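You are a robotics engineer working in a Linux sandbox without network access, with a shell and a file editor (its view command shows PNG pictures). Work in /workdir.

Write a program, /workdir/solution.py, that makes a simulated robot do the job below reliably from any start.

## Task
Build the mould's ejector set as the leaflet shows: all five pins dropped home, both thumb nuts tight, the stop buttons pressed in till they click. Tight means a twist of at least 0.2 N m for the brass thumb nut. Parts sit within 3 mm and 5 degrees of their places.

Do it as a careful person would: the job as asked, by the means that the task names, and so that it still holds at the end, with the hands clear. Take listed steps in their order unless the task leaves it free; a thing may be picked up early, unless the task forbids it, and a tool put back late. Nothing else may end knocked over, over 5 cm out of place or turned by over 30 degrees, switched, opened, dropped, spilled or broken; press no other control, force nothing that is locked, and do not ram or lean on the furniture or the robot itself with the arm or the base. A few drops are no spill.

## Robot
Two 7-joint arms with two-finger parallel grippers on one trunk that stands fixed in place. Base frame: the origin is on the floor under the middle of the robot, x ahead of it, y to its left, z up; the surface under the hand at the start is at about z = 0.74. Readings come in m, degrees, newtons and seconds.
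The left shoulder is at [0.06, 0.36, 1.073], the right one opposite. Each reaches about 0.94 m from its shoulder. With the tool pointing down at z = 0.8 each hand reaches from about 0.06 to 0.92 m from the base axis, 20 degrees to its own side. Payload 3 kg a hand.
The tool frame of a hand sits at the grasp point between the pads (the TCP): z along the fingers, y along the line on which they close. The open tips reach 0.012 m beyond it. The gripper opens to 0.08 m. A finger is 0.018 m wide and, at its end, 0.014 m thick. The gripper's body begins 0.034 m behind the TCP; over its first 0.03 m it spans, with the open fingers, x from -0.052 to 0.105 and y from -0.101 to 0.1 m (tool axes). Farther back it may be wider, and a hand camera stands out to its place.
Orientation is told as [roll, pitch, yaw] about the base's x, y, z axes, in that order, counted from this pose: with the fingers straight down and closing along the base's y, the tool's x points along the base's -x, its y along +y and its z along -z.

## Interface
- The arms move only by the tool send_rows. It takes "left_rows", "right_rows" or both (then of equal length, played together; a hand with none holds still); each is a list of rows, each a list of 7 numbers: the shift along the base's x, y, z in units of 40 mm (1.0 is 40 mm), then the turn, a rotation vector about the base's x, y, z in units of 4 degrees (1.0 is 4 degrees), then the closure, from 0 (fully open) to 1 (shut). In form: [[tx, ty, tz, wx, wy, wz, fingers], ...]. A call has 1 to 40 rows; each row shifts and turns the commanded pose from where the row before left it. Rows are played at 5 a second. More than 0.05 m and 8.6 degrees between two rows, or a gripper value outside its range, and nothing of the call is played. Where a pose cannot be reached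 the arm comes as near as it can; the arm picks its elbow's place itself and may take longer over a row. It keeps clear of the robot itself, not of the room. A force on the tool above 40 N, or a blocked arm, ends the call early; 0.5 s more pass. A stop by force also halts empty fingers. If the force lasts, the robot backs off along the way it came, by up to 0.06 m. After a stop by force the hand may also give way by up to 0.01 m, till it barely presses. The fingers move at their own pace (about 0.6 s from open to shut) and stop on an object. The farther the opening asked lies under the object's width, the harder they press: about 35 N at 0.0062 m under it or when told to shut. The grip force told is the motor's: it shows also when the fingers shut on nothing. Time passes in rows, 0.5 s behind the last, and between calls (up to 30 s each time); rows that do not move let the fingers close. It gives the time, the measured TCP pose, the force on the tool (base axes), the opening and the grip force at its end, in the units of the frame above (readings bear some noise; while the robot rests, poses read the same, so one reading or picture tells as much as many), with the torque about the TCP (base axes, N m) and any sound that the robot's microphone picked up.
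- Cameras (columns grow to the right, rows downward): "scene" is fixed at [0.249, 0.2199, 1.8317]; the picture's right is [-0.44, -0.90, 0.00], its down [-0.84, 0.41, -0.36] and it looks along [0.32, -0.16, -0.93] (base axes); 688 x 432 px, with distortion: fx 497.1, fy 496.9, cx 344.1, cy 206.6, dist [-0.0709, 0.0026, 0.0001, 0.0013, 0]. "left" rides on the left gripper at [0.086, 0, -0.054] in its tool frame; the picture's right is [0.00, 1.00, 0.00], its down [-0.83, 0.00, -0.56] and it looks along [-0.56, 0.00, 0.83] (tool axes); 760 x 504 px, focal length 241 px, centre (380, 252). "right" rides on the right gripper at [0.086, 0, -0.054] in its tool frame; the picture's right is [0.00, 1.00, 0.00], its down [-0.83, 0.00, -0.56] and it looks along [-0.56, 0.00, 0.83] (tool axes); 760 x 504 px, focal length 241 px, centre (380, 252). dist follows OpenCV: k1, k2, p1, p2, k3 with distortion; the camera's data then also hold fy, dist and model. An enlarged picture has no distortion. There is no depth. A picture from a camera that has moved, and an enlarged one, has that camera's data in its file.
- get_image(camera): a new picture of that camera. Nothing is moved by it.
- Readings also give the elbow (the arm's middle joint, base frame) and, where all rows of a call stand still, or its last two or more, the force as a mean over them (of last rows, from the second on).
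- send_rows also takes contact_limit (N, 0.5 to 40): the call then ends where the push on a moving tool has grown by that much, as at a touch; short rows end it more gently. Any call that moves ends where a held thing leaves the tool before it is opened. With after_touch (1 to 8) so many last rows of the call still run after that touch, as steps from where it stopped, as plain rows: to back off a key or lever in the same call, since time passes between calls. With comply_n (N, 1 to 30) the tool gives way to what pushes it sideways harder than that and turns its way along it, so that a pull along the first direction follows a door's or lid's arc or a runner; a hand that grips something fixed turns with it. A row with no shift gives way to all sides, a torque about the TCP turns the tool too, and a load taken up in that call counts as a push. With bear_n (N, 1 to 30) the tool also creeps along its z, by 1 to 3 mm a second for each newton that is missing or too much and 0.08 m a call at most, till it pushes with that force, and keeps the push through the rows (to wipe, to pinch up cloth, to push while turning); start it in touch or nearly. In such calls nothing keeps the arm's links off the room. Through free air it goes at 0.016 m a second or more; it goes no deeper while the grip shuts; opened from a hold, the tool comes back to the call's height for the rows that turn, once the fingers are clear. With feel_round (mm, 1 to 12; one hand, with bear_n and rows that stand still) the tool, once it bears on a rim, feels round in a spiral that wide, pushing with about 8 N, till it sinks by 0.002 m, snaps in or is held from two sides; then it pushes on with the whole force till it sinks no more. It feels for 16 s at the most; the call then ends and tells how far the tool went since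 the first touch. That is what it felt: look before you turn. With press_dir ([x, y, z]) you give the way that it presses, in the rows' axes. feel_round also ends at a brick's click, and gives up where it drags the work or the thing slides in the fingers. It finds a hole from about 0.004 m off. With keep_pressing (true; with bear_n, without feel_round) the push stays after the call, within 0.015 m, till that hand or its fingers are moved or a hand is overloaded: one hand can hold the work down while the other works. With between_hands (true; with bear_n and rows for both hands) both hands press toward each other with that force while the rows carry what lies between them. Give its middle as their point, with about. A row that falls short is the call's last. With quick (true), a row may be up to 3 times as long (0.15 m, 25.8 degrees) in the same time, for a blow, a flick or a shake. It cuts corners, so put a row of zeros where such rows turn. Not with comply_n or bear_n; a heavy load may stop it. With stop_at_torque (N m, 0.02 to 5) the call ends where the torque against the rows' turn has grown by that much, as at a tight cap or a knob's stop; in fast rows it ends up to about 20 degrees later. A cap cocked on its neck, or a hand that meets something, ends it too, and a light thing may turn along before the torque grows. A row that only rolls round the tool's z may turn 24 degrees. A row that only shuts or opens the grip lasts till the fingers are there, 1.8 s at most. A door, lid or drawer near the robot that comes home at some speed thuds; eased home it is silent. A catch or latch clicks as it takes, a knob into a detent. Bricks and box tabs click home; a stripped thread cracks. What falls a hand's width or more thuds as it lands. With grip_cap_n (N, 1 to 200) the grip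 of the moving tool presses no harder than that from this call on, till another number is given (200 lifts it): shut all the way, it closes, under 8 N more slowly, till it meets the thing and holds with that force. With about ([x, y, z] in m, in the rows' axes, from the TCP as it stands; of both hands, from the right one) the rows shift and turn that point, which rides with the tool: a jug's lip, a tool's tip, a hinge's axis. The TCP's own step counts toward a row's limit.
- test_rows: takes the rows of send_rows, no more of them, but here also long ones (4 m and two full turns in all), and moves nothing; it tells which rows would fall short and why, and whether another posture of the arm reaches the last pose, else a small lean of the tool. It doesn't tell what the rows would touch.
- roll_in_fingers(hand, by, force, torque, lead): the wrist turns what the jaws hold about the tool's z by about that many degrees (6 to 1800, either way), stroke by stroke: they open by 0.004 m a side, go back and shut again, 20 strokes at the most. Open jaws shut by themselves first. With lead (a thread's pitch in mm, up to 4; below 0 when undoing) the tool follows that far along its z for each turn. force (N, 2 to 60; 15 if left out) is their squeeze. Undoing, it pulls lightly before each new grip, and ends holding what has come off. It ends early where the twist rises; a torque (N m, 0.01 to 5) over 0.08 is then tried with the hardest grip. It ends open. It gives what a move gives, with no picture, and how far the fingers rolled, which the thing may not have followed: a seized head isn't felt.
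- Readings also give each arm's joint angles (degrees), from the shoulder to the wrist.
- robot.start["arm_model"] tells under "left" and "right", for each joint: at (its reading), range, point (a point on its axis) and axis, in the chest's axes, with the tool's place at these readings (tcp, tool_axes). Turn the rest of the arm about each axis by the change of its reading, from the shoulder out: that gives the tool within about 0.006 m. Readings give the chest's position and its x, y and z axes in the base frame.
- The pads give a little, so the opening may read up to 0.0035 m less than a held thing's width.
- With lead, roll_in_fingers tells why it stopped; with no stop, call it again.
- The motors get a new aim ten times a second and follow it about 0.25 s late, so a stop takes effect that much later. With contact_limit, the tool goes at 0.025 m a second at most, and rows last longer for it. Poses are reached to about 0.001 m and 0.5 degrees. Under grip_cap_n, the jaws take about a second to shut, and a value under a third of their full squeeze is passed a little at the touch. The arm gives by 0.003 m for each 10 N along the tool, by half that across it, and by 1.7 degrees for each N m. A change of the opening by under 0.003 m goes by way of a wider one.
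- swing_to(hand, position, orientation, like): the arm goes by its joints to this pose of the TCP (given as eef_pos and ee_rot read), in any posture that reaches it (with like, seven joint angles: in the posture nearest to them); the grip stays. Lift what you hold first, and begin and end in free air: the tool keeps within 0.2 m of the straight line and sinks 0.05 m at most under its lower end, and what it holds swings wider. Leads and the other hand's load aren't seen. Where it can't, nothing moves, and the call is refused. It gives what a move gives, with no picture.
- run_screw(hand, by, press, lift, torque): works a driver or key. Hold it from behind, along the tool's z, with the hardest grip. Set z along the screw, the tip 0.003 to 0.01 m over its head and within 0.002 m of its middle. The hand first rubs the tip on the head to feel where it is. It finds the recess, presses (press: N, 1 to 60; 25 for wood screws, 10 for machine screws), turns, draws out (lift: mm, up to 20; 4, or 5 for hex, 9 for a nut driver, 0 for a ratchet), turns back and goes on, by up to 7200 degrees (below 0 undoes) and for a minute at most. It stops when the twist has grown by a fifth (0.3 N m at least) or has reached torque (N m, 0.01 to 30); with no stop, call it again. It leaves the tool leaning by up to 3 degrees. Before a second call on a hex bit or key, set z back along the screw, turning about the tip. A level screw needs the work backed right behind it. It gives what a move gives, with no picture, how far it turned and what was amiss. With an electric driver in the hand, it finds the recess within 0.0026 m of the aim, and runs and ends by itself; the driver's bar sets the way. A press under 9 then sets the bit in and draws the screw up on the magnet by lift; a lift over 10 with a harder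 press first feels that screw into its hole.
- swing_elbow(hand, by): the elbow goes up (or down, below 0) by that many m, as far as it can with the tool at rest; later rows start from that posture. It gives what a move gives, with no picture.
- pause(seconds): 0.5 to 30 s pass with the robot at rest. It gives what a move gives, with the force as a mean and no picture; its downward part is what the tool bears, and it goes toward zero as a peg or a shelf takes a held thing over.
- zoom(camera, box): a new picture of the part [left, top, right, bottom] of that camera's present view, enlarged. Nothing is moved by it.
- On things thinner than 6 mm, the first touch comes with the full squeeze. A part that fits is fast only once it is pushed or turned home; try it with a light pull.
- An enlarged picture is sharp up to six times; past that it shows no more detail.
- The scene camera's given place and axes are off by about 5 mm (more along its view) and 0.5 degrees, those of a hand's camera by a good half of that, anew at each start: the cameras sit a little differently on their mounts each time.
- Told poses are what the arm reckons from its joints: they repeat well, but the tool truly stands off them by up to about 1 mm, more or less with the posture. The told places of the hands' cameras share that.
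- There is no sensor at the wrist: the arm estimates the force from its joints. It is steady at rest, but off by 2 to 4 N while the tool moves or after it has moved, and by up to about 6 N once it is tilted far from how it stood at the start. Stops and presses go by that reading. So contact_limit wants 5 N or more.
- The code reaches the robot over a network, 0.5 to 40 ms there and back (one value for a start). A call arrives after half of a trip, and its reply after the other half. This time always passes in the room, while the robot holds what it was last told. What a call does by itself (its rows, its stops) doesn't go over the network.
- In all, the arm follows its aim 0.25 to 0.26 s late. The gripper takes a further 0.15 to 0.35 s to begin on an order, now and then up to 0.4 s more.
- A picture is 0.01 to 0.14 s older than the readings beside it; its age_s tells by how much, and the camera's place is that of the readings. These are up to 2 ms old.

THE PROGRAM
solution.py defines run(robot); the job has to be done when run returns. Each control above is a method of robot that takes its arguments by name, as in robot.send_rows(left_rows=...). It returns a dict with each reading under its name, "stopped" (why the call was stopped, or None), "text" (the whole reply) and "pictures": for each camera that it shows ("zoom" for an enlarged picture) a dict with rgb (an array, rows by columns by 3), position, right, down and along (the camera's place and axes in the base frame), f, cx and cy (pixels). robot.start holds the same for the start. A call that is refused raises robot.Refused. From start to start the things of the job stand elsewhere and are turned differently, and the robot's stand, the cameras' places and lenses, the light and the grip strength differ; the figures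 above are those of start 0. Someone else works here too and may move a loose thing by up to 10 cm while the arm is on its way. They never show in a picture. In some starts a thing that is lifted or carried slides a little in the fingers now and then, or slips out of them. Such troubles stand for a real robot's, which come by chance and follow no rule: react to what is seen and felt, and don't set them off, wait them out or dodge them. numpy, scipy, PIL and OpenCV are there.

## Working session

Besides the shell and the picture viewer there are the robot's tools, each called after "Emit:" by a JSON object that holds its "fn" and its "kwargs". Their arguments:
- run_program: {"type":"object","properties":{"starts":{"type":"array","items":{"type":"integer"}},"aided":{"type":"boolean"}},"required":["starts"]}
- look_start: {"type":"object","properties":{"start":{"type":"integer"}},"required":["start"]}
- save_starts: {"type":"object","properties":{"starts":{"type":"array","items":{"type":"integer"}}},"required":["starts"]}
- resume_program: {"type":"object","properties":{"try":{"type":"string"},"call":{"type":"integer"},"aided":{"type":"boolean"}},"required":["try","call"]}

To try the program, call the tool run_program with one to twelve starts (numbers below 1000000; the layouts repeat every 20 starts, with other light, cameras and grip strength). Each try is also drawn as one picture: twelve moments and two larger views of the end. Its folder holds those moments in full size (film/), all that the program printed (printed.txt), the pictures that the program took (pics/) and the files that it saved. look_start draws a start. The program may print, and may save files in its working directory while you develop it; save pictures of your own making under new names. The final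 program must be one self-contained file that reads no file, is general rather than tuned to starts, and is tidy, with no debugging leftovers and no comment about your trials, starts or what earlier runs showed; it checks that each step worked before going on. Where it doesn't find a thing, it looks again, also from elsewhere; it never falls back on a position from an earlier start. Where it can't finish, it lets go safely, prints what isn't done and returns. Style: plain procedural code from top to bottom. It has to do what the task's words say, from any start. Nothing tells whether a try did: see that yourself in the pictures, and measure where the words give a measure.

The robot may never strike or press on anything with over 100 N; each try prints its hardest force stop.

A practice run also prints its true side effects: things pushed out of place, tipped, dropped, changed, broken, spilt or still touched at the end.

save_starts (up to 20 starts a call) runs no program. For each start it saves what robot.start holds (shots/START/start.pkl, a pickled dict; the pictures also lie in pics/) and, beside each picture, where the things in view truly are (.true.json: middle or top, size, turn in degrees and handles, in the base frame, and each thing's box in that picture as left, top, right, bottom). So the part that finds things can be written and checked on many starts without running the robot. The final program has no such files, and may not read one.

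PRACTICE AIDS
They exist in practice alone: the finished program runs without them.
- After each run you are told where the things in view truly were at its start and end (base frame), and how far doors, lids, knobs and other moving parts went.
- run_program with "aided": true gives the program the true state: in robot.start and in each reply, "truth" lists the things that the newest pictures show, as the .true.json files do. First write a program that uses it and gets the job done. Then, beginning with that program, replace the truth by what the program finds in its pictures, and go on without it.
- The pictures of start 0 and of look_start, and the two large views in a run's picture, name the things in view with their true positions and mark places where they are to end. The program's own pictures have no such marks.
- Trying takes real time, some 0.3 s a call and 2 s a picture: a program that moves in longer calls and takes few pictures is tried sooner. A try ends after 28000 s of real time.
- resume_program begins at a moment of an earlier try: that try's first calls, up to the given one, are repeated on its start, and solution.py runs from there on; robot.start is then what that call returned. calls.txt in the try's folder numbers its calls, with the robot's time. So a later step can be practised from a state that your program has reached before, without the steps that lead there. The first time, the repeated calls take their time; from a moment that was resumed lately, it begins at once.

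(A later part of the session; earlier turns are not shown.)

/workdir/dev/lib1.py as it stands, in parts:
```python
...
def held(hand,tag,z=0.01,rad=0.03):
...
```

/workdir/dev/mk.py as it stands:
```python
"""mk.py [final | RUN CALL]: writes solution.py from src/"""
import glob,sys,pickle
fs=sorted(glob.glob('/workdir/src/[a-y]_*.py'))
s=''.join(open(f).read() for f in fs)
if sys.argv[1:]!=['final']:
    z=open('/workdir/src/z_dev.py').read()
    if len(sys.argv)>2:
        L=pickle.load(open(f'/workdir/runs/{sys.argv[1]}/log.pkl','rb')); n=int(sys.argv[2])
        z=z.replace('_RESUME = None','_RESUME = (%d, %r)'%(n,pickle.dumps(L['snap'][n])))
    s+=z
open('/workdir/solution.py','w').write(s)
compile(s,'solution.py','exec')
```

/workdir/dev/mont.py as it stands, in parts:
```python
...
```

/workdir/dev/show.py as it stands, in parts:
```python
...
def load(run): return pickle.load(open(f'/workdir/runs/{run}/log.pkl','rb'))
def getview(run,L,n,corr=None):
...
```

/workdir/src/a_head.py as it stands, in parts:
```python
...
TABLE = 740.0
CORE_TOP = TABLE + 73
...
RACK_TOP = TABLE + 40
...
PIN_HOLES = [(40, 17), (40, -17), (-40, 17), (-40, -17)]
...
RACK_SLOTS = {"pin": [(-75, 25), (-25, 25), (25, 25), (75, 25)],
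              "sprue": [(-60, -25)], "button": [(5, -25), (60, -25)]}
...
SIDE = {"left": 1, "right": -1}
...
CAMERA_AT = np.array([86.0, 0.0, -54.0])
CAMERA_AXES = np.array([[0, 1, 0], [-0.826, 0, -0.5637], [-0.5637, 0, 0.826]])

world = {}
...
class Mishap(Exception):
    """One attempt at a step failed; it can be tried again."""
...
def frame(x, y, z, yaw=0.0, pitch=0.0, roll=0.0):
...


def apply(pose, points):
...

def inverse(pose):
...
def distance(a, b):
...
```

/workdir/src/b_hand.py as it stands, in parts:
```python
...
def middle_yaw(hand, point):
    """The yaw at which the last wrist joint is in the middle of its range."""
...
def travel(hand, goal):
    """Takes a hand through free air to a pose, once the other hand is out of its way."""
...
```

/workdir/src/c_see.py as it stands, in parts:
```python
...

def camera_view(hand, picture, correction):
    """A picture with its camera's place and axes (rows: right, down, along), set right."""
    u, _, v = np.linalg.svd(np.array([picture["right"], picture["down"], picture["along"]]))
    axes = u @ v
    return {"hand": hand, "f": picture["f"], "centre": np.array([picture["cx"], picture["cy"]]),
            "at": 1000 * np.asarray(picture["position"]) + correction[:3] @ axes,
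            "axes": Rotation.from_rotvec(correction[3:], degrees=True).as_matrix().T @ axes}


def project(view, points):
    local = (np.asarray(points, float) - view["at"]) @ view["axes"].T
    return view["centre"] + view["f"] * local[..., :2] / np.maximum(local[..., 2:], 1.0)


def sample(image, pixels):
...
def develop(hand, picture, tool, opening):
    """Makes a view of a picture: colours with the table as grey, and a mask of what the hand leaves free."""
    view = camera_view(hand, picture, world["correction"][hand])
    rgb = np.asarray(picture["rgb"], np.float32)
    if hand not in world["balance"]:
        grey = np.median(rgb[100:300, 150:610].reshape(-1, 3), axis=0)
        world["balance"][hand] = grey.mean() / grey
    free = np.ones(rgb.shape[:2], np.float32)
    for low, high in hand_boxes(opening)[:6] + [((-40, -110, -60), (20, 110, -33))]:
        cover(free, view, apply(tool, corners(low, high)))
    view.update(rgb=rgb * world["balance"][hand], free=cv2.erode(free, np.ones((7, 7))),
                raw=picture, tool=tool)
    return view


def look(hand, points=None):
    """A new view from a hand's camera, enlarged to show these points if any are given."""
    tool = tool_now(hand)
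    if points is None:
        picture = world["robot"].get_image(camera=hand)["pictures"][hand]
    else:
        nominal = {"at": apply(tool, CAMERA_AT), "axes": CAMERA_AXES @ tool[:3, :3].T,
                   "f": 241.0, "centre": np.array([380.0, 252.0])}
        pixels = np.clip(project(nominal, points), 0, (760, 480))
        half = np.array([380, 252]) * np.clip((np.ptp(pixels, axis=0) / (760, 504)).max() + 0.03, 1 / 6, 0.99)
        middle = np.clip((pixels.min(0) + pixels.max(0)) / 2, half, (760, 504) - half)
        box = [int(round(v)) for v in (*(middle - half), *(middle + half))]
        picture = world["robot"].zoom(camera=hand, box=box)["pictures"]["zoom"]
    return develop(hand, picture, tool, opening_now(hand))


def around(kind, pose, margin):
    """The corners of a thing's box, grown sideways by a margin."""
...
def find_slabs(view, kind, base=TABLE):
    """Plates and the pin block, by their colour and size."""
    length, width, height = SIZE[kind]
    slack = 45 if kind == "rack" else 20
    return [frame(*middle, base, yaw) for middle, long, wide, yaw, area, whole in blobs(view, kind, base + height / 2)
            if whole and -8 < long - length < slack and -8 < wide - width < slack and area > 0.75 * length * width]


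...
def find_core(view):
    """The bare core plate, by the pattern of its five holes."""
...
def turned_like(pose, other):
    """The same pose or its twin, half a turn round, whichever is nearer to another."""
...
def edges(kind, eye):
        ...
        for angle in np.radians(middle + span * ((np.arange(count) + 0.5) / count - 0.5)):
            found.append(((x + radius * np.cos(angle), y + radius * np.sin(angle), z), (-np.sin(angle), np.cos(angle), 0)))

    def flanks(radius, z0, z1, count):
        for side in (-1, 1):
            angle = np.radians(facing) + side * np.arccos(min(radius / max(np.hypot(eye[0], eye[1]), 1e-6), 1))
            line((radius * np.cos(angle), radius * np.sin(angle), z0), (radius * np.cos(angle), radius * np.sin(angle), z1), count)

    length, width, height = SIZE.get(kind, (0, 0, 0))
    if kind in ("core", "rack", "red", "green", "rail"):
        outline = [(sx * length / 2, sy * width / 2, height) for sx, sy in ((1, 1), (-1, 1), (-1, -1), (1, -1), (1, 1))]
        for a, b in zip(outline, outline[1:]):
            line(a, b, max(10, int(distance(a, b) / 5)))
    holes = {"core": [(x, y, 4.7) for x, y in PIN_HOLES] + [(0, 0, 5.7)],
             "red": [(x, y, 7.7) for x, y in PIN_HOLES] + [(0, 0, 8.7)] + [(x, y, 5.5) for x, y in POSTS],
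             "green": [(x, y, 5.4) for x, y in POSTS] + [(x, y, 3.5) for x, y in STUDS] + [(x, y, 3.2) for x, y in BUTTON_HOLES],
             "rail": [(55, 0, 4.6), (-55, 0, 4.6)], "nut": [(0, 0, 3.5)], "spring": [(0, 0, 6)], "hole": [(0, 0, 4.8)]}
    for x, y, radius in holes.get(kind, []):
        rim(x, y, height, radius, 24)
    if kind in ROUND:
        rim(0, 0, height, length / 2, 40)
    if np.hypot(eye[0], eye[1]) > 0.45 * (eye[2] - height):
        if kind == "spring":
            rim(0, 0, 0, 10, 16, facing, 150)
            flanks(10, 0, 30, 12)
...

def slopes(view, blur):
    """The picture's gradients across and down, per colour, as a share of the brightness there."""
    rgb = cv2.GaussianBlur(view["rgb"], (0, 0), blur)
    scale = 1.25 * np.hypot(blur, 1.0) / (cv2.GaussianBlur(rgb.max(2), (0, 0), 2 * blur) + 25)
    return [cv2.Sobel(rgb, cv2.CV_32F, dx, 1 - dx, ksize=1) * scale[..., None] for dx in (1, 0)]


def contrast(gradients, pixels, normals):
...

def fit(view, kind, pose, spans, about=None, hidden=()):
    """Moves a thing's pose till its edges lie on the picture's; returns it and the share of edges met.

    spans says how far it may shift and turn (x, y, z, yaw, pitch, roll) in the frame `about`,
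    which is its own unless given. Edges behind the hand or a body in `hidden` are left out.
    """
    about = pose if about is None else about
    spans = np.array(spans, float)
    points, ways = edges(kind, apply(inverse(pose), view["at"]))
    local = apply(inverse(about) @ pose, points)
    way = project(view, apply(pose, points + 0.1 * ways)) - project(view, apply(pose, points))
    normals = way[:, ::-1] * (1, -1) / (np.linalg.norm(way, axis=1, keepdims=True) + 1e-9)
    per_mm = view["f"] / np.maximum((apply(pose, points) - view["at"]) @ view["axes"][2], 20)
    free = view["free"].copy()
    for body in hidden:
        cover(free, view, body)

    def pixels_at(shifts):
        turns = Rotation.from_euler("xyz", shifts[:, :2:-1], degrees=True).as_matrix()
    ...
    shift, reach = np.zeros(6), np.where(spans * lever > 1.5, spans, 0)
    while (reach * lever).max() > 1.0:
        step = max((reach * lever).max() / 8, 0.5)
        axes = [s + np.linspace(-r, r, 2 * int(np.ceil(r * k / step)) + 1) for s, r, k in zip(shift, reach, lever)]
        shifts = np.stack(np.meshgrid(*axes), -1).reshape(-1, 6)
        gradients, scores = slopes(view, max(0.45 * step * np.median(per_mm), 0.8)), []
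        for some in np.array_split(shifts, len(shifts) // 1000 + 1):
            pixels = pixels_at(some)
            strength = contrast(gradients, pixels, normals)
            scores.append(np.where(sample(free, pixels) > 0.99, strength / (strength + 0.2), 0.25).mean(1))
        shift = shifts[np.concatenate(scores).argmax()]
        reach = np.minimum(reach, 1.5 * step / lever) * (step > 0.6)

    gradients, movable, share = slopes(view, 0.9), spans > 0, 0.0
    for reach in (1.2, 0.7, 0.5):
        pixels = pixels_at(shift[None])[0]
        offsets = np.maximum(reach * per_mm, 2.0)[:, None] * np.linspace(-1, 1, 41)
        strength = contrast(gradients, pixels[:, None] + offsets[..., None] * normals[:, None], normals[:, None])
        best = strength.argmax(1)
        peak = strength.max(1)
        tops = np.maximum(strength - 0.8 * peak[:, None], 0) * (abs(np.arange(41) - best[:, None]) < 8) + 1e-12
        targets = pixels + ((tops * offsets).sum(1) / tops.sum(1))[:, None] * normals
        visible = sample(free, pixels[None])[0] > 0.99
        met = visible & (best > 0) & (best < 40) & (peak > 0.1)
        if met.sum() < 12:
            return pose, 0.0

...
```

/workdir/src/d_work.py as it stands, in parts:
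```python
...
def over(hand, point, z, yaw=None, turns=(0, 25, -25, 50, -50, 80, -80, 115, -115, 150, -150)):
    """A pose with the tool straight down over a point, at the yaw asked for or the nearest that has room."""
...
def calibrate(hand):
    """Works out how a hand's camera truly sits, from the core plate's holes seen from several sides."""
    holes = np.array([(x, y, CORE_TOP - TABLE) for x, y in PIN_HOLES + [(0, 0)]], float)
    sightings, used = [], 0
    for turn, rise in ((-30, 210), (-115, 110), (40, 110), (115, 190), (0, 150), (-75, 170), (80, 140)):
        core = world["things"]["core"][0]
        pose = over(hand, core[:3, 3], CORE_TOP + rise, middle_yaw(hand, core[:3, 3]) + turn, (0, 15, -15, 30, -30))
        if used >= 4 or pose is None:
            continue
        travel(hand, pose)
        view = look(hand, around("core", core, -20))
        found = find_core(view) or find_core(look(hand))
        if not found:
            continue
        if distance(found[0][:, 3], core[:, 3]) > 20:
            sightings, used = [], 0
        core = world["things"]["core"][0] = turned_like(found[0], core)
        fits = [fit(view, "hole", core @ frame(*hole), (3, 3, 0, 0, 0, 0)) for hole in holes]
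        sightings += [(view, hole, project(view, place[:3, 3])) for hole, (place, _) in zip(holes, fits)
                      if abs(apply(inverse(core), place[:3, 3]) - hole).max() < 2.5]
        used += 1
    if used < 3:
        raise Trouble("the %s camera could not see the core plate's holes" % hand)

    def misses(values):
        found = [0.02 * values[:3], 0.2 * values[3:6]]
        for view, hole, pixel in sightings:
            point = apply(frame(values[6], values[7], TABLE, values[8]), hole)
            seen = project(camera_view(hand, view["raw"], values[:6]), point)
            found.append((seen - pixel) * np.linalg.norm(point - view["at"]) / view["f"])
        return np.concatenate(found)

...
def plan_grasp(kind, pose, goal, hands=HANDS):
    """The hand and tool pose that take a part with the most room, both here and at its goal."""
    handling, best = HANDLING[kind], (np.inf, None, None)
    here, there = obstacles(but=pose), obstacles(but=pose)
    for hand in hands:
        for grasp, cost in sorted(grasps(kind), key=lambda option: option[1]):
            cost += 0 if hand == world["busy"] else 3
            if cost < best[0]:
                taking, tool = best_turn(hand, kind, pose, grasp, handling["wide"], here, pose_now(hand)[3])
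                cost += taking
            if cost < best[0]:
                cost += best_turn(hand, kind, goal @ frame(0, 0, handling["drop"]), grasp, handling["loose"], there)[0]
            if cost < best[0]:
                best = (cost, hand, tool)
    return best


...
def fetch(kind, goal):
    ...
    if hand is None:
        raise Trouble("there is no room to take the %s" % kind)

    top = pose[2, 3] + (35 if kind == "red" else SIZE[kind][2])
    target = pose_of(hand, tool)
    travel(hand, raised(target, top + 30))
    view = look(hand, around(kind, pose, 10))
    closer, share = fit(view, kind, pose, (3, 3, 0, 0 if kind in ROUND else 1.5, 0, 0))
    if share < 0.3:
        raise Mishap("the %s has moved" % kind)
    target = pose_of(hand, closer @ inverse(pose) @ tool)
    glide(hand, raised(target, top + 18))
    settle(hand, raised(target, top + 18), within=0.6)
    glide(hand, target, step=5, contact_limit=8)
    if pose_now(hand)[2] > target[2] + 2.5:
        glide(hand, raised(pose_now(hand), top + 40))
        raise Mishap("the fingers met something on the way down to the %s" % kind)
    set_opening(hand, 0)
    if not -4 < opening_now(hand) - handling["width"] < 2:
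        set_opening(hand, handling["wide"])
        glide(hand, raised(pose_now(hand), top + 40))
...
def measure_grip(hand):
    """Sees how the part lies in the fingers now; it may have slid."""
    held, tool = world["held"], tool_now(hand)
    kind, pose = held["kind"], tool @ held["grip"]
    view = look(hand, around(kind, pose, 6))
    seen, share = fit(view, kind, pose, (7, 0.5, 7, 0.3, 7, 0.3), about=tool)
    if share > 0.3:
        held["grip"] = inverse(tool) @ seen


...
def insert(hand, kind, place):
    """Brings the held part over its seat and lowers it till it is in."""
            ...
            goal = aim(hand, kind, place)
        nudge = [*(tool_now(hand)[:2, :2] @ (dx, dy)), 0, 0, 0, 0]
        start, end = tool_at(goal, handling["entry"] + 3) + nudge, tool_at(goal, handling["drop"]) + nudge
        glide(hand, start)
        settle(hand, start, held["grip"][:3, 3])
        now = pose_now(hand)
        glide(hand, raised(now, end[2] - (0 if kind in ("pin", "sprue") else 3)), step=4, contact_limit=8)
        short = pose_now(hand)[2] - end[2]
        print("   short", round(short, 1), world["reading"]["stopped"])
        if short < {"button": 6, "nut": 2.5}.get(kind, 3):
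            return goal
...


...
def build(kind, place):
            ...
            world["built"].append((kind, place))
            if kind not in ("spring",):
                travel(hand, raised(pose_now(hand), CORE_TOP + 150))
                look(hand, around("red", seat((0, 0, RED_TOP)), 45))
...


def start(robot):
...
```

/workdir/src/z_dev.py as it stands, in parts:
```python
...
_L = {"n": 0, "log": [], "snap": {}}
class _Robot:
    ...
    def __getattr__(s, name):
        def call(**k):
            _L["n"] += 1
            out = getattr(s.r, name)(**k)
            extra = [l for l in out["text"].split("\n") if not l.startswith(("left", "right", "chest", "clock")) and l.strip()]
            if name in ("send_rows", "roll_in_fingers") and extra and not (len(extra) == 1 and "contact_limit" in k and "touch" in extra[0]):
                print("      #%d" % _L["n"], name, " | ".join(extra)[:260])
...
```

View /workdir/pics/m.png

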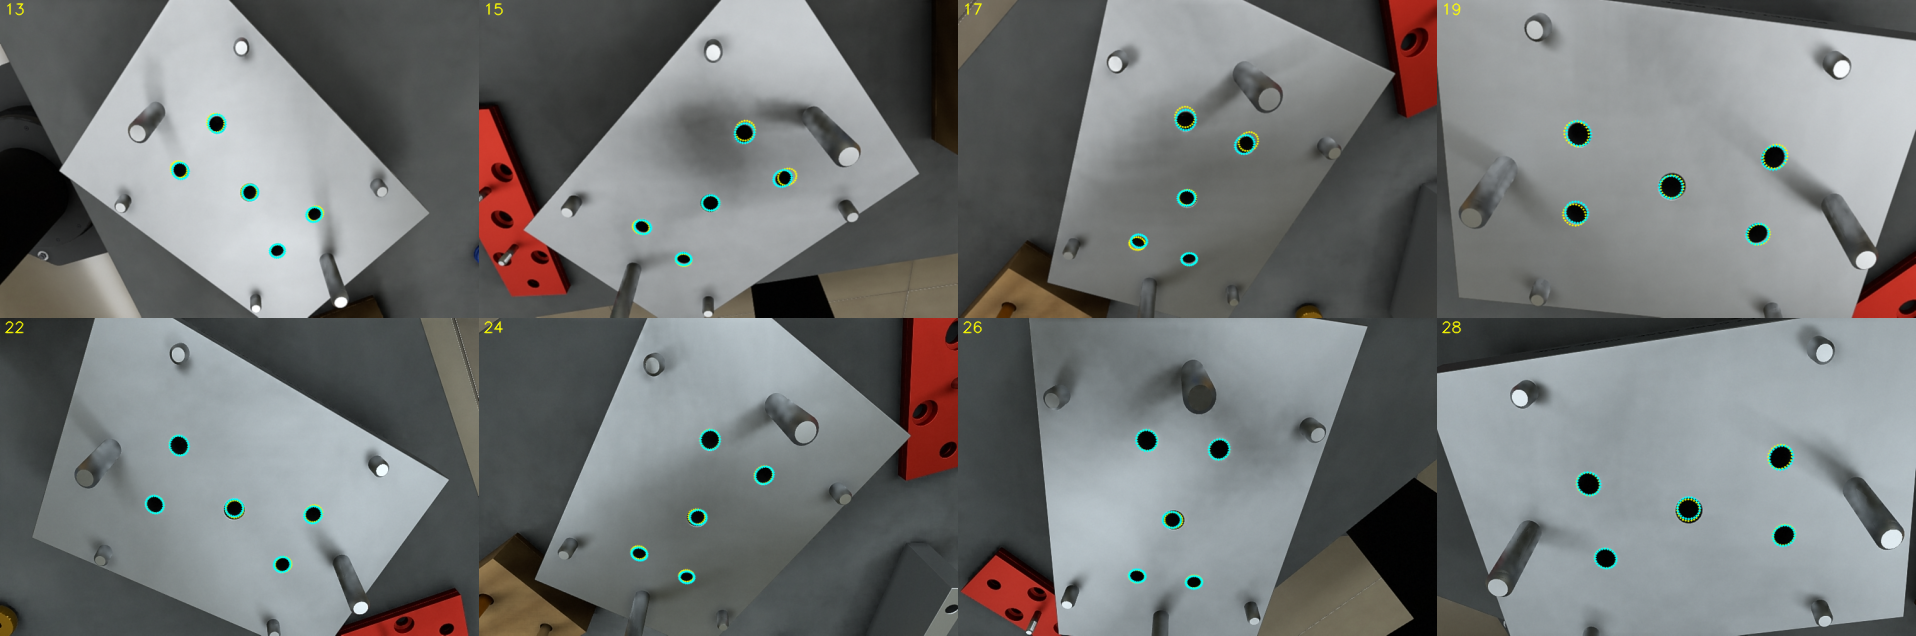

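```bash
cd /workdir; python3 - <<'E'
import pickle,numpy as np
L=pickle.load(open('runs/018_start0/log.pkl','rb'))
for e in L['log']:
    if e[0]=='call' and e[1] in (12,13,14,15,16,17): print(e[1],e[2],{k:v for k,v in e[4].items() if k in('left_eef_pos','left_ee_rot','clock','chest position')}, list(e[4]) if e[1]==13 else '')
E
cat > dev/t2.py <<'E'
import sys; sys.path.insert(0,'dev')
from show import *
def hole_pixel(view, point):
    grey=view["rgb"].mean(2); pose=point.copy()
    offsets=np.stack(np.meshgrid(*[np.arange(-9,9.1,0.25)]*2,[0]),-1)[:,:,0]
    rad=np.linalg.norm(offsets,axis=2)
    for _ in range(3):
        patch=sample(grey,project(view,pose+offsets))
        lo,hi=np.median(patch[rad<2.5]),np.median(patch[(rad>7)&(rad<9)])
        w=np.clip((0.7*hi+0.3*lo-patch)/(0.4*(hi-lo)),0,1)*(rad<7.5)
        pose=pose+(w[...,None]*offsets).sum((0,1))/w.sum()
    return project(view,pose),np.sqrt(w.sum()/16/np.pi)
run='018_start0'; L=load(run)
holes = np.array([(x, y, CORE_TOP - TABLE) for x, y in PIN_HOLES + [(0, 0)]], float)
for hand,ns in (('left',[13,15,17,19]),('right',[22,24,26,28])):
    S=[]
    for n in ns:
        v=getview(run,L,n)
        core=turned_like(find_core(v)[0],frame(511.46,82.66,740,122.15))
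        for h in holes: S.append((v,h,*hole_pixel(v,apply(core,h))))
    for mode in (0,1):
        def misses(values):
            found = [0.02 * values[:3], 0.2 * values[3:6]]
            for view, hole, pixel,_ in S:
                point = apply(frame(values[6], values[7], TABLE, values[8]), hole)
                raw=dict(view['raw'])
                if mode:
                    T=view['tool']; raw['position']=apply(T,CAMERA_AT)/1000; raw['right'],raw['down'],raw['along']=CAMERA_AXES@T[:3,:3].T
                seen = project(camera_view(hand, raw, values[:6]), point)
                found.append((seen - pixel) * np.linalg.norm(point - view["at"]) / view["f"])
            return np.concatenate(found)
        s=least_squares(misses,np.r_[np.zeros(6),511,82,122],loss='soft_l1',f_scale=0.2); print(mode,s.x,np.sqrt((s.fun[6:]**2).mean()))
        print(s.fun[6:].reshape(-1,10))
    print(np.array([x[3] for x in S]).reshape(-1,5))
E
python3 dev/t2.py
```

```text
12 send_rows {'clock': 27.6, 'left_eef_pos': [0.5104, 0.0848, 1.023], 'left_ee_rot': [0.1, 0.2, -106.3], 'chest position': [-0.0001, 0.0001, 1.0729]} 
13 zoom {} ['stopped', 'text', '2.93 times; it has an f, cx and cy of its own']
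14 send_rows {'clock': 32.0, 'left_eef_pos': [0.5129, 0.0789, 0.9234], 'left_ee_rot': [-0.1, -0.1, 168.2], 'chest position': [-0.0001, 0.0001, 1.0729]} 
15 zoom {} 
16 send_rows {'clock': 37.3, 'left_eef_pos': [0.5094, 0.0792, 0.9231], 'left_ee_rot': [-0.1, 0.0, -37.0], 'chest position': [-0.0001, 0.0001, 1.0729]} 
17 zoom {} 
0 [ -3.31  -0.07  -7.13  -0.19   0.11  -0.1  510.74  81.03 122.44] 0.10439787090314508
[[-0.03 -0.11  0.02 -0.1  -0.06 -0.13 -0.09 -0.1  -0.01 -0.11]
 [ 0.09  0.04  0.1   0.05  0.11 -0.13  0.18 -0.11  0.13 -0.03]
 [-0.1  -0.02 -0.16  0.01 -0.18  0.06 -0.21 -0.01 -0.15  0.03]
 [ 0.04  0.12  0.03  0.13  0.08  0.15  0.05  0.14  0.06  0.14]]
1 [ -2.25  -1.49  -7.04  -0.32  -0.16   0.13 511.09  81.83 122.07] 0.040673227556146524
[[-0.01 -0.    0.03  0.03 -0.02 -0.04 -0.04  0.02  0.01 -0.  ]
 [-0.04  0.03 -0.08  0.05  0.07 -0.05  0.07 -0.07 -0.01  0.02]
 [-0.01  0.05 -0.05  0.03  0.03 -0.   -0.02 -0.14 -0.01  0.02]
 [ 0.06 -0.    0.02 -0.01 -0.02  0.04 -0.   -0.    0.01  0.02]]
[[4.48 4.5  4.41 4.45 5.44]
 [4.31 4.32 4.4  4.44 5.33]
 [4.43 4.36 4.24 4.2  5.27]
 [4.55 4.49 4.52 4.45 5.47]]
0 [  0.08  -1.23  -0.4   -0.     0.42  -0.37 511.3   82.72 122.9 ] 0.0639454459205283
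[[ 0.13  0.01  0.11  0.01  0.03  0.    0.03  0.03  0.08  0.03]
 [-0.    0.09 -0.02  0.06 -0.04  0.12 -0.06  0.04 -0.02  0.11]
 [ 0.04 -0.07  0.04 -0.07  0.04 -0.09  0.03 -0.09  0.03 -0.07]
 [-0.08 -0.05 -0.05 -0.   -0.11 -0.04 -0.09  0.01 -0.09 -0.02]]
1 [  2.34  -0.93  -0.88   0.17  -0.45   0.94 511.46  82.53 121.23] 0.042216712404065874
[[ 0.04 -0.05  0.03 -0.05 -0.01 -0.03 -0.01 -0.02  0.02 -0.02]
 [ 0.12  0.05  0.03  0.    0.02  0.05 -0.02 -0.04  0.06  0.03]
 [-0.04 -0.04 -0.02 -0.06 -0.06 -0.02 -0.04 -0.03 -0.04 -0.04]
 [-0.05  0.07 -0.02  0.06  0.    0.04  0.01  0.04 -0.02  0.05]]
[[4.7  4.66 4.68 4.65 5.67]
 [4.69 4.61 4.56 4.49 5.57]
 [4.62 4.64 4.71 4.74 5.68]
 [4.7  4.71 4.72 4.76 5.73]]
```

```bash
cd /workdir; python3 - <<'E'
s=open('src/c_see.py').read()
a=s.index('def camera_view'); b=s.index('def project')
s=s[:a]+'''def camera_view(picture, tool, correction):
    """A picture's lens with its camera's true place and axes (rows: right, down, along)."""
    axes = CAMERA_AXES @ tool[:3, :3].T
    return {"f": picture["f"], "centre": np.array([picture["cx"], picture["cy"]]),
            "at": apply(tool, CAMERA_AT) + correction[:3] @ axes,
            "axes": Rotation.from_rotvec(correction[3:], degrees=True).as_matrix().T @ axes}


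'''+s[b:]
s=s.replace('camera_view(hand, picture, world["correction"][hand])','camera_view(picture, tool, world["correction"][hand])')
s=s.replace('''        nominal = {"at": apply(tool, CAMERA_AT), "axes": CAMERA_AXES @ tool[:3, :3].T,
                   "f": 241.0, "centre": np.array([380.0, 252.0])}
        pixels = np.clip(project(nominal, points), 0, (760, 480))''','''        whole = camera_view(world["robot"].start["pictures"][hand], tool, world["correction"][hand])
        pixels = np.clip(project(whole, points), 0, (760, 480))''')
s=s.replace('world["robot"].start["pictures"][hand]','LENS')
a=s.index('def slopes'); b=s.index('def fit(')
s=s[:a]+'''def hole_pixel(view, point):
    """Where in the picture the middle of a dark hole near this point is, or None if it is not round and dark."""
    grey = view["rgb"].mean(2)
    offsets = np.stack(np.meshgrid(*[np.arange(-9, 9.1, 0.25)] * 2, [0]), -1)[:, :, 0]
    radius = np.linalg.norm(offsets, axis=2)
    for _ in range(4):
        patch = sample(grey, project(view, point + offsets))
        dark, bright = np.median(patch[radius < 2.5]), np.median(patch[(radius > 7) & (radius < 9)])
        weight = np.clip((0.7 * bright + 0.3 * dark - patch) / (0.4 * (bright - dark) + 1e-6), 0, 1) * (radius < 7.5)
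        if dark > 0.6 * bright or weight.sum() < 500:
            return None
        point = point + (weight[..., None] * offsets).sum((0, 1)) / weight.sum()
    return project(view, point) if weight[radius > 6.8].sum() < 10 else None


def slopes(view, blur):
    """The picture's gradients across and down for each colour, and the brightness to measure them by."""
    rgb = cv2.GaussianBlur(view["rgb"], (0, 0), blur)
    level = (cv2.GaussianBlur(rgb.max(2), (0, 0), 2 * blur) + 25) / (1.25 * np.hypot(blur, 1.0))
    return cv2.Sobel(rgb, cv2.CV_32F, 1, 0, ksize=1), cv2.Sobel(rgb, cv2.CV_32F, 0, 1, ksize=1), level


def steepness(gradients, pixels, normals):
    step = sample(gradients[0], pixels) * normals[..., :1] + sample(gradients[1], pixels) * normals[..., 1:]
    return np.linalg.norm(step, axis=-1)


'''+s[b:]
s=s.replace('''            strength = contrast(gradients, pixels, normals)
''','''            strength = steepness(gradients, pixels, normals) / (sample(gradients[2], pixels) + 1e-6)
''')
s=s.replace('''        strength = contrast(gradients, pixels[:, None] + offsets[..., None] * normals[:, None], normals[:, None])
''','''        strength = steepness(gradients, pixels[:, None] + offsets[..., None] * normals[:, None], normals[:, None])
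        strength /= sample(gradients[2], pixels[:, None]) + 1e-6
''')
s=s.replace('''    local = apply(inverse(about) @ pose, points)
''','''    if kind in RACK_SLOTS and pose[2, 2] > 0.95:
        shown = apply(pose, points)[:, 2] > RACK_TOP - 1
        points, ways = points[shown], ways[shown]
    local = apply(inverse(about) @ pose, points)
''')
s=s.replace(''', "hole": [(0, 0, 4.8)]}''','}').replace("SIZE.get(kind, (0, 0, 0))","SIZE[kind]")
open('src/c_see.py','w').write(s)
s=open('src/a_head.py').read()
s=s.replace('''CAMERA_AXES = np.array([[0, 1, 0], [-0.826, 0, -0.5637], [-0.5637, 0, 0.826]])''','''CAMERA_AXES = np.array([[0, 1, 0], [-0.8266, 0, -0.5628], [-0.5628, 0, 0.8266]])
LENS = {"f": 241.0, "cx": 380.0, "cy": 252.0}''')
open('src/a_head.py','w').write(s)
s=open('src/d_work.py').read()
a=s.index('    for turn, rise in ((-30'); b=s.index('    if used < 3:')
s=s[:a]+'''    for turn, rise, ahead, aside in ((0, 200, 0, 90), (-85, 100, 50, -60), (10, 95, -20, -70), (95, 150, 30, 70),
                                     (40, 150, 0, 0), (-50, 170, 20, 50), (80, 120, 0, -50)):
        core = world["things"]["core"][0]
        yaw = middle_yaw(hand, core[:3, 3]) + turn * SIDE[hand]
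        pose = over(hand, apply(frame(*core[:3, 3], yaw), (ahead, aside, 0)), CORE_TOP + rise, yaw, (0, 15, -15, 30, -30))
        if used >= 4 or pose is None:
            continue
        travel(hand, pose)
        view = look(hand, around("core", core, -25))
        found = find_core(view) or find_core(look(hand))
        if not found:
            continue
        if distance(found[0][:, 3], core[:, 3]) > 20:
            sightings, used = [], 0
        core = world["things"]["core"][0] = turned_like(found[0], core)
        seen = [(view, hole, hole_pixel(view, apply(core, hole))) for hole in holes]
        seen = [sighting for sighting in seen if sighting[2] is not None]
        sightings += seen
        used += len(seen) >= 4
'''+s[b:]
s=s.replace('camera_view(hand, view["raw"], values[:6])','camera_view(view["raw"], view["tool"], values[:6])')
s=s.replace('found = [0.02 * values[:3], 0.2 * values[3:6]]','found = [0.015 * values[:3], 0.2 * values[3:6]]')
s=s.replace('''    seen, share = fit(view, kind, pose, (7, 0.5, 7, 0.3, 7, 0.3), about=tool)
    if share > 0.3:
        held["grip"] = inverse(tool) @ seen
''','''    if kind in ("red", "green", "rail"):
        seen, share = fit(view, kind, pose, (7, 0.5, 7, 0.3, 7, 0.3), about=tool)
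        if share > 0.3:
            held["grip"] = inverse(tool) @ seen
    else:
        fit(view, kind, pose, (1, 0.3, 0.3, 0, 0.3, 0), about=tool)
''')
s=s.replace('''    if share < 0.3:
        raise Mishap("the %s has moved" % kind)
''','''    if share < 0.3:
        raise Mishap("the %s has moved" % kind)
    if kind == "spring":
        closer = pose
''')
s=s.replace('''            if kind not in ("spring",):
''','''            if kind not in ("spring", "pin"):
''')
s=s.replace("cost += 0 if hand == world[\"busy\"] else 3","cost += (hand != world[\"busy\"]) * 2 + max(-SIDE[hand] * pose[1, 3], 0) / 40")
open('src/d_work.py','w').write(s)
s=open('src/z_dev.py').read()
s=s.replace('''            out = getattr(s.r, name)(**k)
''','''            t0 = _time.time()
            out = getattr(s.r, name)(**k)
            _L.setdefault("wall", []).append((_L["n"], name, t0, _time.time(), out.get("clock")))
''')
s=s.replace('''not (len(extra) == 1 and "contact_limit" in k and "touch" in extra[0])''','''not (len(extra) == 1 and "contact_limit" in k and "as much as was asked" in extra[0])''')
s=s.replace('''.startswith(("left", "right", "chest", "clock")) and l.strip()]''','''.startswith(("left", "right", "chest", "clock")) and l.strip()]''')
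open('src/z_dev.py','w').write(s)
s=open('src/d_work.py').read()
s=s.replace('''print("   short", round(short, 1), world["reading"]["stopped"])''','''print("   short", round(short, 1), bool(world["reading"]["stopped"]), world["reading"][hand + "_contact_force"])''')
open('src/d_work.py','w').write(s)
E
python3 dev/mk.py
```

```text
(no output)
```

Emit:
{"fn": "run_program", "kwargs": {"starts": [1,2,3]}}

```text
start 1: the program ran to its end; ended at 1109 s after 404 calls; force stops 1, the hardest at 40 N; side effects: mould rail1 is still touched; picture: runs/019_start1/film.png
truly, at the start (base frame, m): mould core plate middle [0.461, 0.079, 0.803], turned -51.0 degrees; ejector pin middle [0.647, -0.101, 0.79], turned -92.0 degrees; ejector pin middle [0.645, -0.151, 0.79], turned -92.0 degrees; ejector pin middle [0.644, -0.201, 0.79], turned -92.0 degrees; ejector pin middle [0.643, -0.251, 0.79], turned -92.0 degrees; bronze sprue pin middle [0.597, -0.115, 0.79], turned -92.0 degrees; die spring middle [0.664, 0.014, 0.755], turned -91.0 degrees; spacer rail middle [0.704, 0.476, 0.771], turned -140.0 degrees; die spring middle [0.612, 0.119, 0.755], turned 115.0 degrees; spacer rail middle [0.499, 0.392, 0.771], turned 17.0 degrees; red retainer plate middle [0.679, 0.264, 0.757], turned -96.0 degrees; green back plate middle [0.381, 0.321, 0.746], turned -91.0 degrees; brass thumb nut middle [0.504, -0.251, 0.747], turned 149.0 degrees; black stop button middle [0.595, -0.18, 0.78], turned -92.0 degrees; brass thumb nut middle [0.383, -0.097, 0.747], turned -160.0 degrees; black stop button middle [0.593, -0.235, 0.78], turned -92.0 degrees
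truly, at the end (base frame, m): mould core plate middle [0.461, 0.079, 0.803], turned -51.0 degrees; ejector pin middle [0.499, 0.059, 0.811], turned -130.0 degrees; ejector pin middle [0.423, 0.1, 0.811], turned -167.0 degrees; ejector pin middle [0.473, 0.038, 0.811], turned -66.0 degrees; ejector pin middle [0.449, 0.121, 0.811], turned -100.0 degrees; bronze sprue pin middle [0.461, 0.08, 0.811], turned 23.0 degrees; die spring middle [0.506, 0.025, 0.828], turned -94.0 degrees; spacer rail middle [0.704, 0.476, 0.771], turned -140.0 degrees; die spring middle [0.417, 0.134, 0.828], turned 113.0 degrees; spacer rail middle [0.428, 0.522, 1.046], turned 0.0 degrees; red retainer plate middle [0.461, 0.08, 0.86], turned -51.0 degrees; green back plate middle [0.461, 0.079, 0.861], turned -51.0 degrees; brass thumb nut middle [0.478, 0.058, 0.874], turned 143.0 degrees; black stop button middle [0.493, 0.012, 0.867], turned -151.0 degrees; brass thumb nut middle [0.444, 0.101, 0.874], turned -175.0 degrees; black stop button middle [0.428, 0.147, 0.867], turned -92.0 degrees
7  0.  ] [ 0.  0. -0.] share 0.59 [ 594.3 -179.7  771. ] 0.1s
   got #351 right [ 594.6 -179.8  818.6  118.2    0.     0. ] w 14.8
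    fit #353 green [-0.27  0.24  0.21] [0.   0.   0.14] share 0.55 [461.2  79.3 855.2] 0.3s
    fit #354 button held [-2.16  0.39  1.87] [-0.    0.03 -0.  ] share 0.93 [494.2  13.9 878.2] 0.0s
      #357 send_rows heard: snap | stopped in row 5 (right hand): the force on the tool changed by as much as was asked; the commanded pose now lies on the row's line, as far along as the tool got
   short -0.4 True [-0.1, 0.0, 2.8]
   press 12 [494.9  12.1 881.1  59.1   0.1   0.1] ['clock: 1031.9']
   press 20 [494.9  12.1 881.   59.1   0.    0.1] ['clock: 1034.5']
   press 30 [494.9  12.1 880.9  59.1  -0.1   0. ] ['clock: 1037.0']
== button (-73, 16.5, 858.0)  #365 t=1043
    fit #367 rack [-8.49  4.74  0.  ] [0. 0. 0.] share 1.00 [ 620.7 -175.9  740. ] 0.2s
    fit #367 rack [-0.  0.  0.] [ 0.  0. -0.] share 1.00 [ 620.7 -175.9  740. ] 0.2s
    fit #369 button [-0.71 -0.78  0.  ] [ 0.  0. -0.] share 0.66 [ 593.2 -234.4  771. ] 0.1s
   got #374 right [ 593.5 -234.7  820.2   58.4    0.4    0. ] w 14.8
    fit #376 green [-0.3   0.32 -0.13] [0.   0.   0.08] share 0.96 [461.2  79.4 854.9] 0.2s
    fit #377 button held [-2.39  0.36  1.81] [ 0.   -0.04 -0.  ] share 0.86 [429.6 149.2 877.2] 0.0s
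      #381 send_rows heard: snap | stopped in row 5 (right hand): the force on the tool changed by as much as was asked; the commanded pose now lies on the row's line, as far along as the tool got
   short 0.1 True [-1.1, -0.5, 3.9]
   press 12 [429.3 147.2 881.4  59.    0.1  -0.3] ['clock: 1066.8']
   press 20 [429.4 147.5 881.1  59.   -0.1  -0.3] ['clock: 1069.3']
   press 30 [429.6 148.2 880.9  59.   -0.3  -0.3] ['clock: 1071.9']
== rail (0, 55, 813.0)  #389 t=1078
    fit #392 rail [-0.06 -0.19  0.  ] [ 0.    0.   -0.06] share 0.78 [498.9 392.  740. ] 0.2s
    fit #394 rail [0.39 0.29 0.  ] [ 0.  0. -0.] share 0.81 [498.7 391.6 740. ] 0.1s
   got #400 left [498.4 391.9 825.9  17.4   0.   -0.1] w 18.0
      #402 send_rows stops so far: 1, the hardest at 40 N | stopped in row 6 (left hand): the force on the tool passed its limit at 40 N (the readings are from after the stop); the commanded pose is now the measured one
      #403 send_rows stops so far: 1, the hardest at 40 N
Trying again: the left hand did not get to its place
Not done: the left hand did not get to its place
      #404 send_rows stops so far: 1, the hardest at 40 N
calls 404 cpu 30

start 2: the program ran to its end; ended at 1050 s after 447 calls; force stops 0; side effects: mould rail0 is still touched; picture: runs/019_start2/film.png
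truly, at the start (base frame, m): mould core plate middle [0.626, 0.026, 0.803], turned 4.0 degrees; ejector pin middle [0.698, -0.183, 0.79], turned -85.0 degrees; ejector pin middle [0.702, -0.233, 0.79], turned -85.0 degrees; ejector pin middle [0.706, -0.283, 0.79], turned -85.0 degrees; ejector pin middle [0.71, -0.333, 0.79], turned -85.0 degrees; bronze sprue pin middle [0.649, -0.202, 0.79], turned -85.0 degrees; die spring middle [0.527, -0.46, 0.755], turned 27.0 degrees; spacer rail middle [0.608, 0.485, 0.771], turned 42.0 degrees; die spring middle [0.516, -0.256, 0.755], turned -138.0 degrees; spacer rail middle [0.626, 0.267, 0.771], turned 128.0 degrees; red retainer plate middle [0.561, 0.157, 0.757], turned -2.0 degrees; green back plate middle [0.398, 0.211, 0.746], turned -114.0 degrees; brass thumb nut middle [0.534, -0.108, 0.747], turned -173.0 degrees; black stop button middle [0.654, -0.267, 0.78], turned -85.0 degrees; brass thumb nut middle [0.434, -0.13, 0.747], turned 1.0 degrees; black stop button middle [0.659, -0.322, 0.78], turned -85.0 degrees
truly, at the end (base frame, m): mould core plate middle [0.626, 0.026, 0.803], turned 4.0 degrees; ejector pin middle [0.587, 0.007, 0.811], turned -161.0 degrees; ejector pin middle [0.585, 0.041, 0.811], turned -102.0 degrees; ejector pin middle [0.667, 0.012, 0.811], turned -27.0 degrees; ejector pin middle [0.665, 0.046, 0.811], turned 18.0 degrees; bronze sprue pin middle [0.626, 0.026, 0.811], turned -133.0 degrees; die spring middle [0.557, 0.022, 0.828], turned -18.0 degrees; spacer rail middle [0.427, 0.521, 1.036], turned 0.0 degrees; die spring middle [0.696, 0.031, 0.828], turned -129.0 degrees; spacer rail middle [0.626, 0.267, 0.771], turned 128.0 degrees; red retainer plate middle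 [0.626, 0.026, 0.86], turned 3.0 degrees; green back plate middle [0.626, 0.027, 0.861], turned -176.0 degrees; brass thumb nut middle [0.653, 0.028, 0.874], turned 177.0 degrees; black stop button middle [0.7, 0.015, 0.867], turned -36.0 degrees; brass thumb nut middle [0.599, 0.025, 0.874], turned -34.0 degrees; black stop button middle [0.552, 0.039, 0.867], turned -86.0 degrees
roll [597.9  24.4 886.5   5.5  -0.4  -0.8] 263.0 the twist at the wrist rose to the torque asked for
      #374 send_rows stopped in row 29 (right hand): the torque grew by the amount asked; the commanded pose is now the measured one
   twist 0.3 [-0.3 -0.1 -0.1 53.9  0.3  0. ] stopped in row 29 (right hand): the torque grew by the amount asked; the commanded pose is now the measured one [-0.19, -0.01, 0.1]
== button (73, -16.5, 858.0)  #379 t=946
    fit #381 rack [-6.84  4.72  0.  ] [0.   0.   0.04] share 1.00 [ 679.6 -260.   740. ] 0.2s
    fit #381 rack [-0. -0.  0.] [ 0.  0. -0.] share 1.00 [ 679.6 -260.   740. ] 0.2s
    fit #383 button [-0.61 -0.48 -0.  ] [0. 0. 0.] share 0.77 [ 654.5 -266.5  771. ] 0.1s
   got #388 right [ 654.6 -267.2  819.3   64.8    0.1    0.1] w 14.9
    fit #390 green [ 0.71 -0.05  0.62] [ 0.    0.   -0.16] share 0.62 [626.2  26.  855.6] 0.3s
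    fit #391 button held [-1.25  0.    1.36] [-0.   -0.04 -0.  ] share 0.81 [698.4  16.1 877.7] 0.0s
      #398 send_rows heard: snap
   short -0.4 False [-0.9, -1.1, 3.5]
   press 12 [699.7  14.8 881.1 113.7   0.1   0. ] ['clock: 970.7']
   press 20 [699.8  14.8 880.9 113.8   0.2  -0.1] ['clock: 973.2']
   press 30 [700.1  15.2 879.  113.8   0.1  -0.3] ['clock: 975.7']
== button (-73, 16.5, 858.0)  #406 t=982
    fit #408 rack [-8.76  0.46  0.  ] [0.  0.  0.1] share 1.00 [ 679.7 -259.8  740. ] 0.2s
    fit #408 rack [-0. -0.  0.] [0. 0. 0.] share 1.00 [ 679.7 -259.8  740. ] 0.2s
    fit #410 button [-0.42 -1.28 -0.  ] [ 0.  0. -0.] share 0.70 [ 658.3 -321.3  771. ] 0.1s
   got #415 right [ 658.  -321.4  819.5  114.5    0.     0. ] w 14.6
    fit #417 green [0.72 0.26 0.46] [0.   0.   0.11] share 0.92 [626.2  26.3 855.5] 0.3s
    fit #418 button held [-1.44  0.02  1.02] [-0.   -0.05  0.  ] share 0.75 [551.   39.2 877.8] 0.1s
      #425 send_rows heard: snap
   short -0.8 False [-0.7, 1.3, 2.8]
   press 12 [551.9  39.9 880.2 113.7   0.2   0.1] ['clock: 1007.7']
   press 20 [551.9  39.9 879.1 113.7   0.3   0.1] ['clock: 1010.2']
   press 30 [551.9  40.  878.9 113.7   0.5   0.2] ['clock: 1012.7']
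== rail (0, 55, 813.0)  #433 t=1019
    fit #436 rail [-0.08 -0.18  0.  ] [0.   0.   0.01] share 0.97 [607.8 484.7 740. ] 0.2s
    fit #438 rail [ 0.82 -0.2   0.  ] [ 0.    0.   -0.02] share 0.88 [607.1 484.3 740. ] 0.1s
   got #443 left [606.8 484.  825.9  41.8  -0.1   0.2] w 18.0
Trying again: the left hand did not get to its place
Not done: the left hand did not get to its place
calls 447 cpu 45

start 3: the program ran to its end; ended at 1186 s after 467 calls; force stops 0; side effects: none; picture: runs/019_start3/film.png
truly, at the start (base frame, m): mould core plate middle [0.61, -0.075, 0.803], turned -103.0 degrees; ejector pin middle [0.75, -0.273, 0.79], turned -96.0 degrees; ejector pin middle [0.745, -0.323, 0.79], turned -96.0 degrees; ejector pin middle [0.739, -0.373, 0.79], turned -96.0 degrees; ejector pin middle [0.734, -0.422, 0.79], turned -96.0 degrees; bronze sprue pin middle [0.699, -0.283, 0.79], turned -96.0 degrees; die spring middle [0.505, -0.336, 0.755], turned 126.0 degrees; spacer rail middle [0.483, 0.068, 0.771], turned -6.0 degrees; die spring middle [0.468, -0.066, 0.755], turned -167.0 degrees; spacer rail middle [0.84, 0.395, 0.771], turned 69.0 degrees; red retainer plate middle [0.668, 0.148, 0.757], turned 136.0 degrees; green back plate middle [0.564, 0.453, 0.746], turned 131.0 degrees; brass thumb nut middle [0.453, -0.181, 0.747], turned -118.0 degrees; black stop button middle [0.692, -0.348, 0.78], turned -96.0 degrees; brass thumb nut middle [0.515, -0.25, 0.747], turned 16.0 degrees; black stop button middle [0.686, -0.402, 0.78], turned -96.0 degrees
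truly, at the end (base frame, m): mould core plate middle [0.61, -0.075, 0.803], turned -103.0 degrees; ejector pin middle [0.584, -0.11, 0.811], turned -20.0 degrees; ejector pin middle [0.602, -0.032, 0.811], turned 11.0 degrees; die spring middle [0.594, -0.143, 0.828], turned 123.0 degrees; spacer rail middle [0.478, 0.009, 0.749], turned -6.0 degrees; die spring middle [0.626, -0.006, 0.828], turned -170.0 degrees; spacer rail middle [0.663, -0.087, 0.844], turned -103.0 degrees; red retainer plate middle [0.61, -0.075, 0.86], turned 77.0 degrees; green back plate middle [0.61, -0.075, 0.861], turned 77.0 degrees; brass thumb nut middle [0.604, -0.101, 0.874], turned -137.0 degrees; black stop button middle [0.577, -0.142, 0.867], turned -14.0 degrees; brass thumb nut middle [0.616, -0.049, 0.874], turned -3.0 degrees; black stop button middle [0.642, -0.007, 0.867], turned -53.0 degrees
    fit #344 button held [-1.19  0.27  0.98] [-0.   -0.14  0.  ] share 0.84 [640.9  -7.9 878.2] 0.1s
      #347 send_rows heard: snap | stopped in row 5 (right hand): the force on the tool changed by as much as was asked; the commanded pose now lies on the row's line, as far along as the tool got
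   short -0.9 True [-1.5, 0.4, 2.0]
   press 12 [642.9  -7.3 881.  187.1   0.4   0.1] ['clock: 957.8']
   press 20 [643.5  -7.4 879.3 187.1   0.5   0. ] ['clock: 960.3']
   press 30 [643.5  -7.4 879.1 187.2   0.5  -0.1] ['clock: 962.9']
== rail (0, 55, 813.0)  #355 t=969
    fit #357 rail [ 0.19 -0.    0.  ] [0.   0.   0.45] share 1.00 [482.1  68.5 740. ] 0.2s
    fit #359 rail [-0.14 -0.28  0.  ] [0.   0.   0.04] share 0.81 [481.9  68.3 740. ] 0.1s
   got #364 right [482.6  67.7 826.2 173.7  -0.1   0. ] w 18.0
      #365 send_rows heard: thud | stopped in row 9 (right hand): the held thing left the tool; the commanded pose is now the measured one
Trying again: the rail slipped out of the fingers
    fit #368 rail [-0.13  0.04  0.  ] [0.   0.   0.14] share 1.00 [840.9 395.1 740. ] 0.2s
    fit #370 rail [ 0.23 -0.09  0.  ] [0.   0.   0.07] share 0.96 [840.7 394.9 740. ] 0.1s
   got #376 left [841.1 395.2 824.9  69.    0.5   0.1] w 18.0
      #378 send_rows heard: snap
    fit #379 core [ 0.95  0.38 -0.8 ] [ 0.    0.   -0.06] share 0.90 [609.7 -76.2 739.2] 0.4s
    fit #382 rail held [ 0.03  0.11 -1.77] [ 0.09 -2.04 -0.  ] share 0.98 [662.6 -91.  840. ] 0.2s
   short 0.4 False [0.3, -0.8, 2.1]
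== rail (0, -55, 813.0)  #389 t=1025
    fit #398 rack [-3.74  4.18  0.  ] [ 0.    0.   -0.17] share 1.00 [ 718.5 -345.1  740. ] 0.3s
Trying again: the right hand did not get to its place
    fit #411 rack [-3.7  4.1  0. ] [ 0.    0.   -0.15] share 1.00 [ 717.7 -345.2  740. ] 0.2s
Trying again: the right hand did not get to its place
    fit #424 rack [-3.95  4.1   0.  ] [0.   0.   0.01] share 1.00 [ 718.5 -344.9  740. ] 0.2s
Trying again: the right hand did not get to its place
    fit #437 rack [-3.55  3.97  0.  ] [0.   0.   0.08] share 1.00 [ 718.  -345.3  740. ] 0.2s
Trying again: the right hand did not get to its place
    fit #450 rack [-3.74  3.79  0.  ] [ 0.    0.   -0.01] share 1.00 [ 718.2 -345.1  740. ] 0.2s
Trying again: the right hand did not get to its place
    fit #463 rack [-3.77  3.95  0.  ] [ 0.    0.   -0.12] share 1.00 [ 718.5 -345.   740. ] 0.2s
Trying again: the right hand did not get to its place
Not done: the rail could not be put in
calls 467 cpu 48
```

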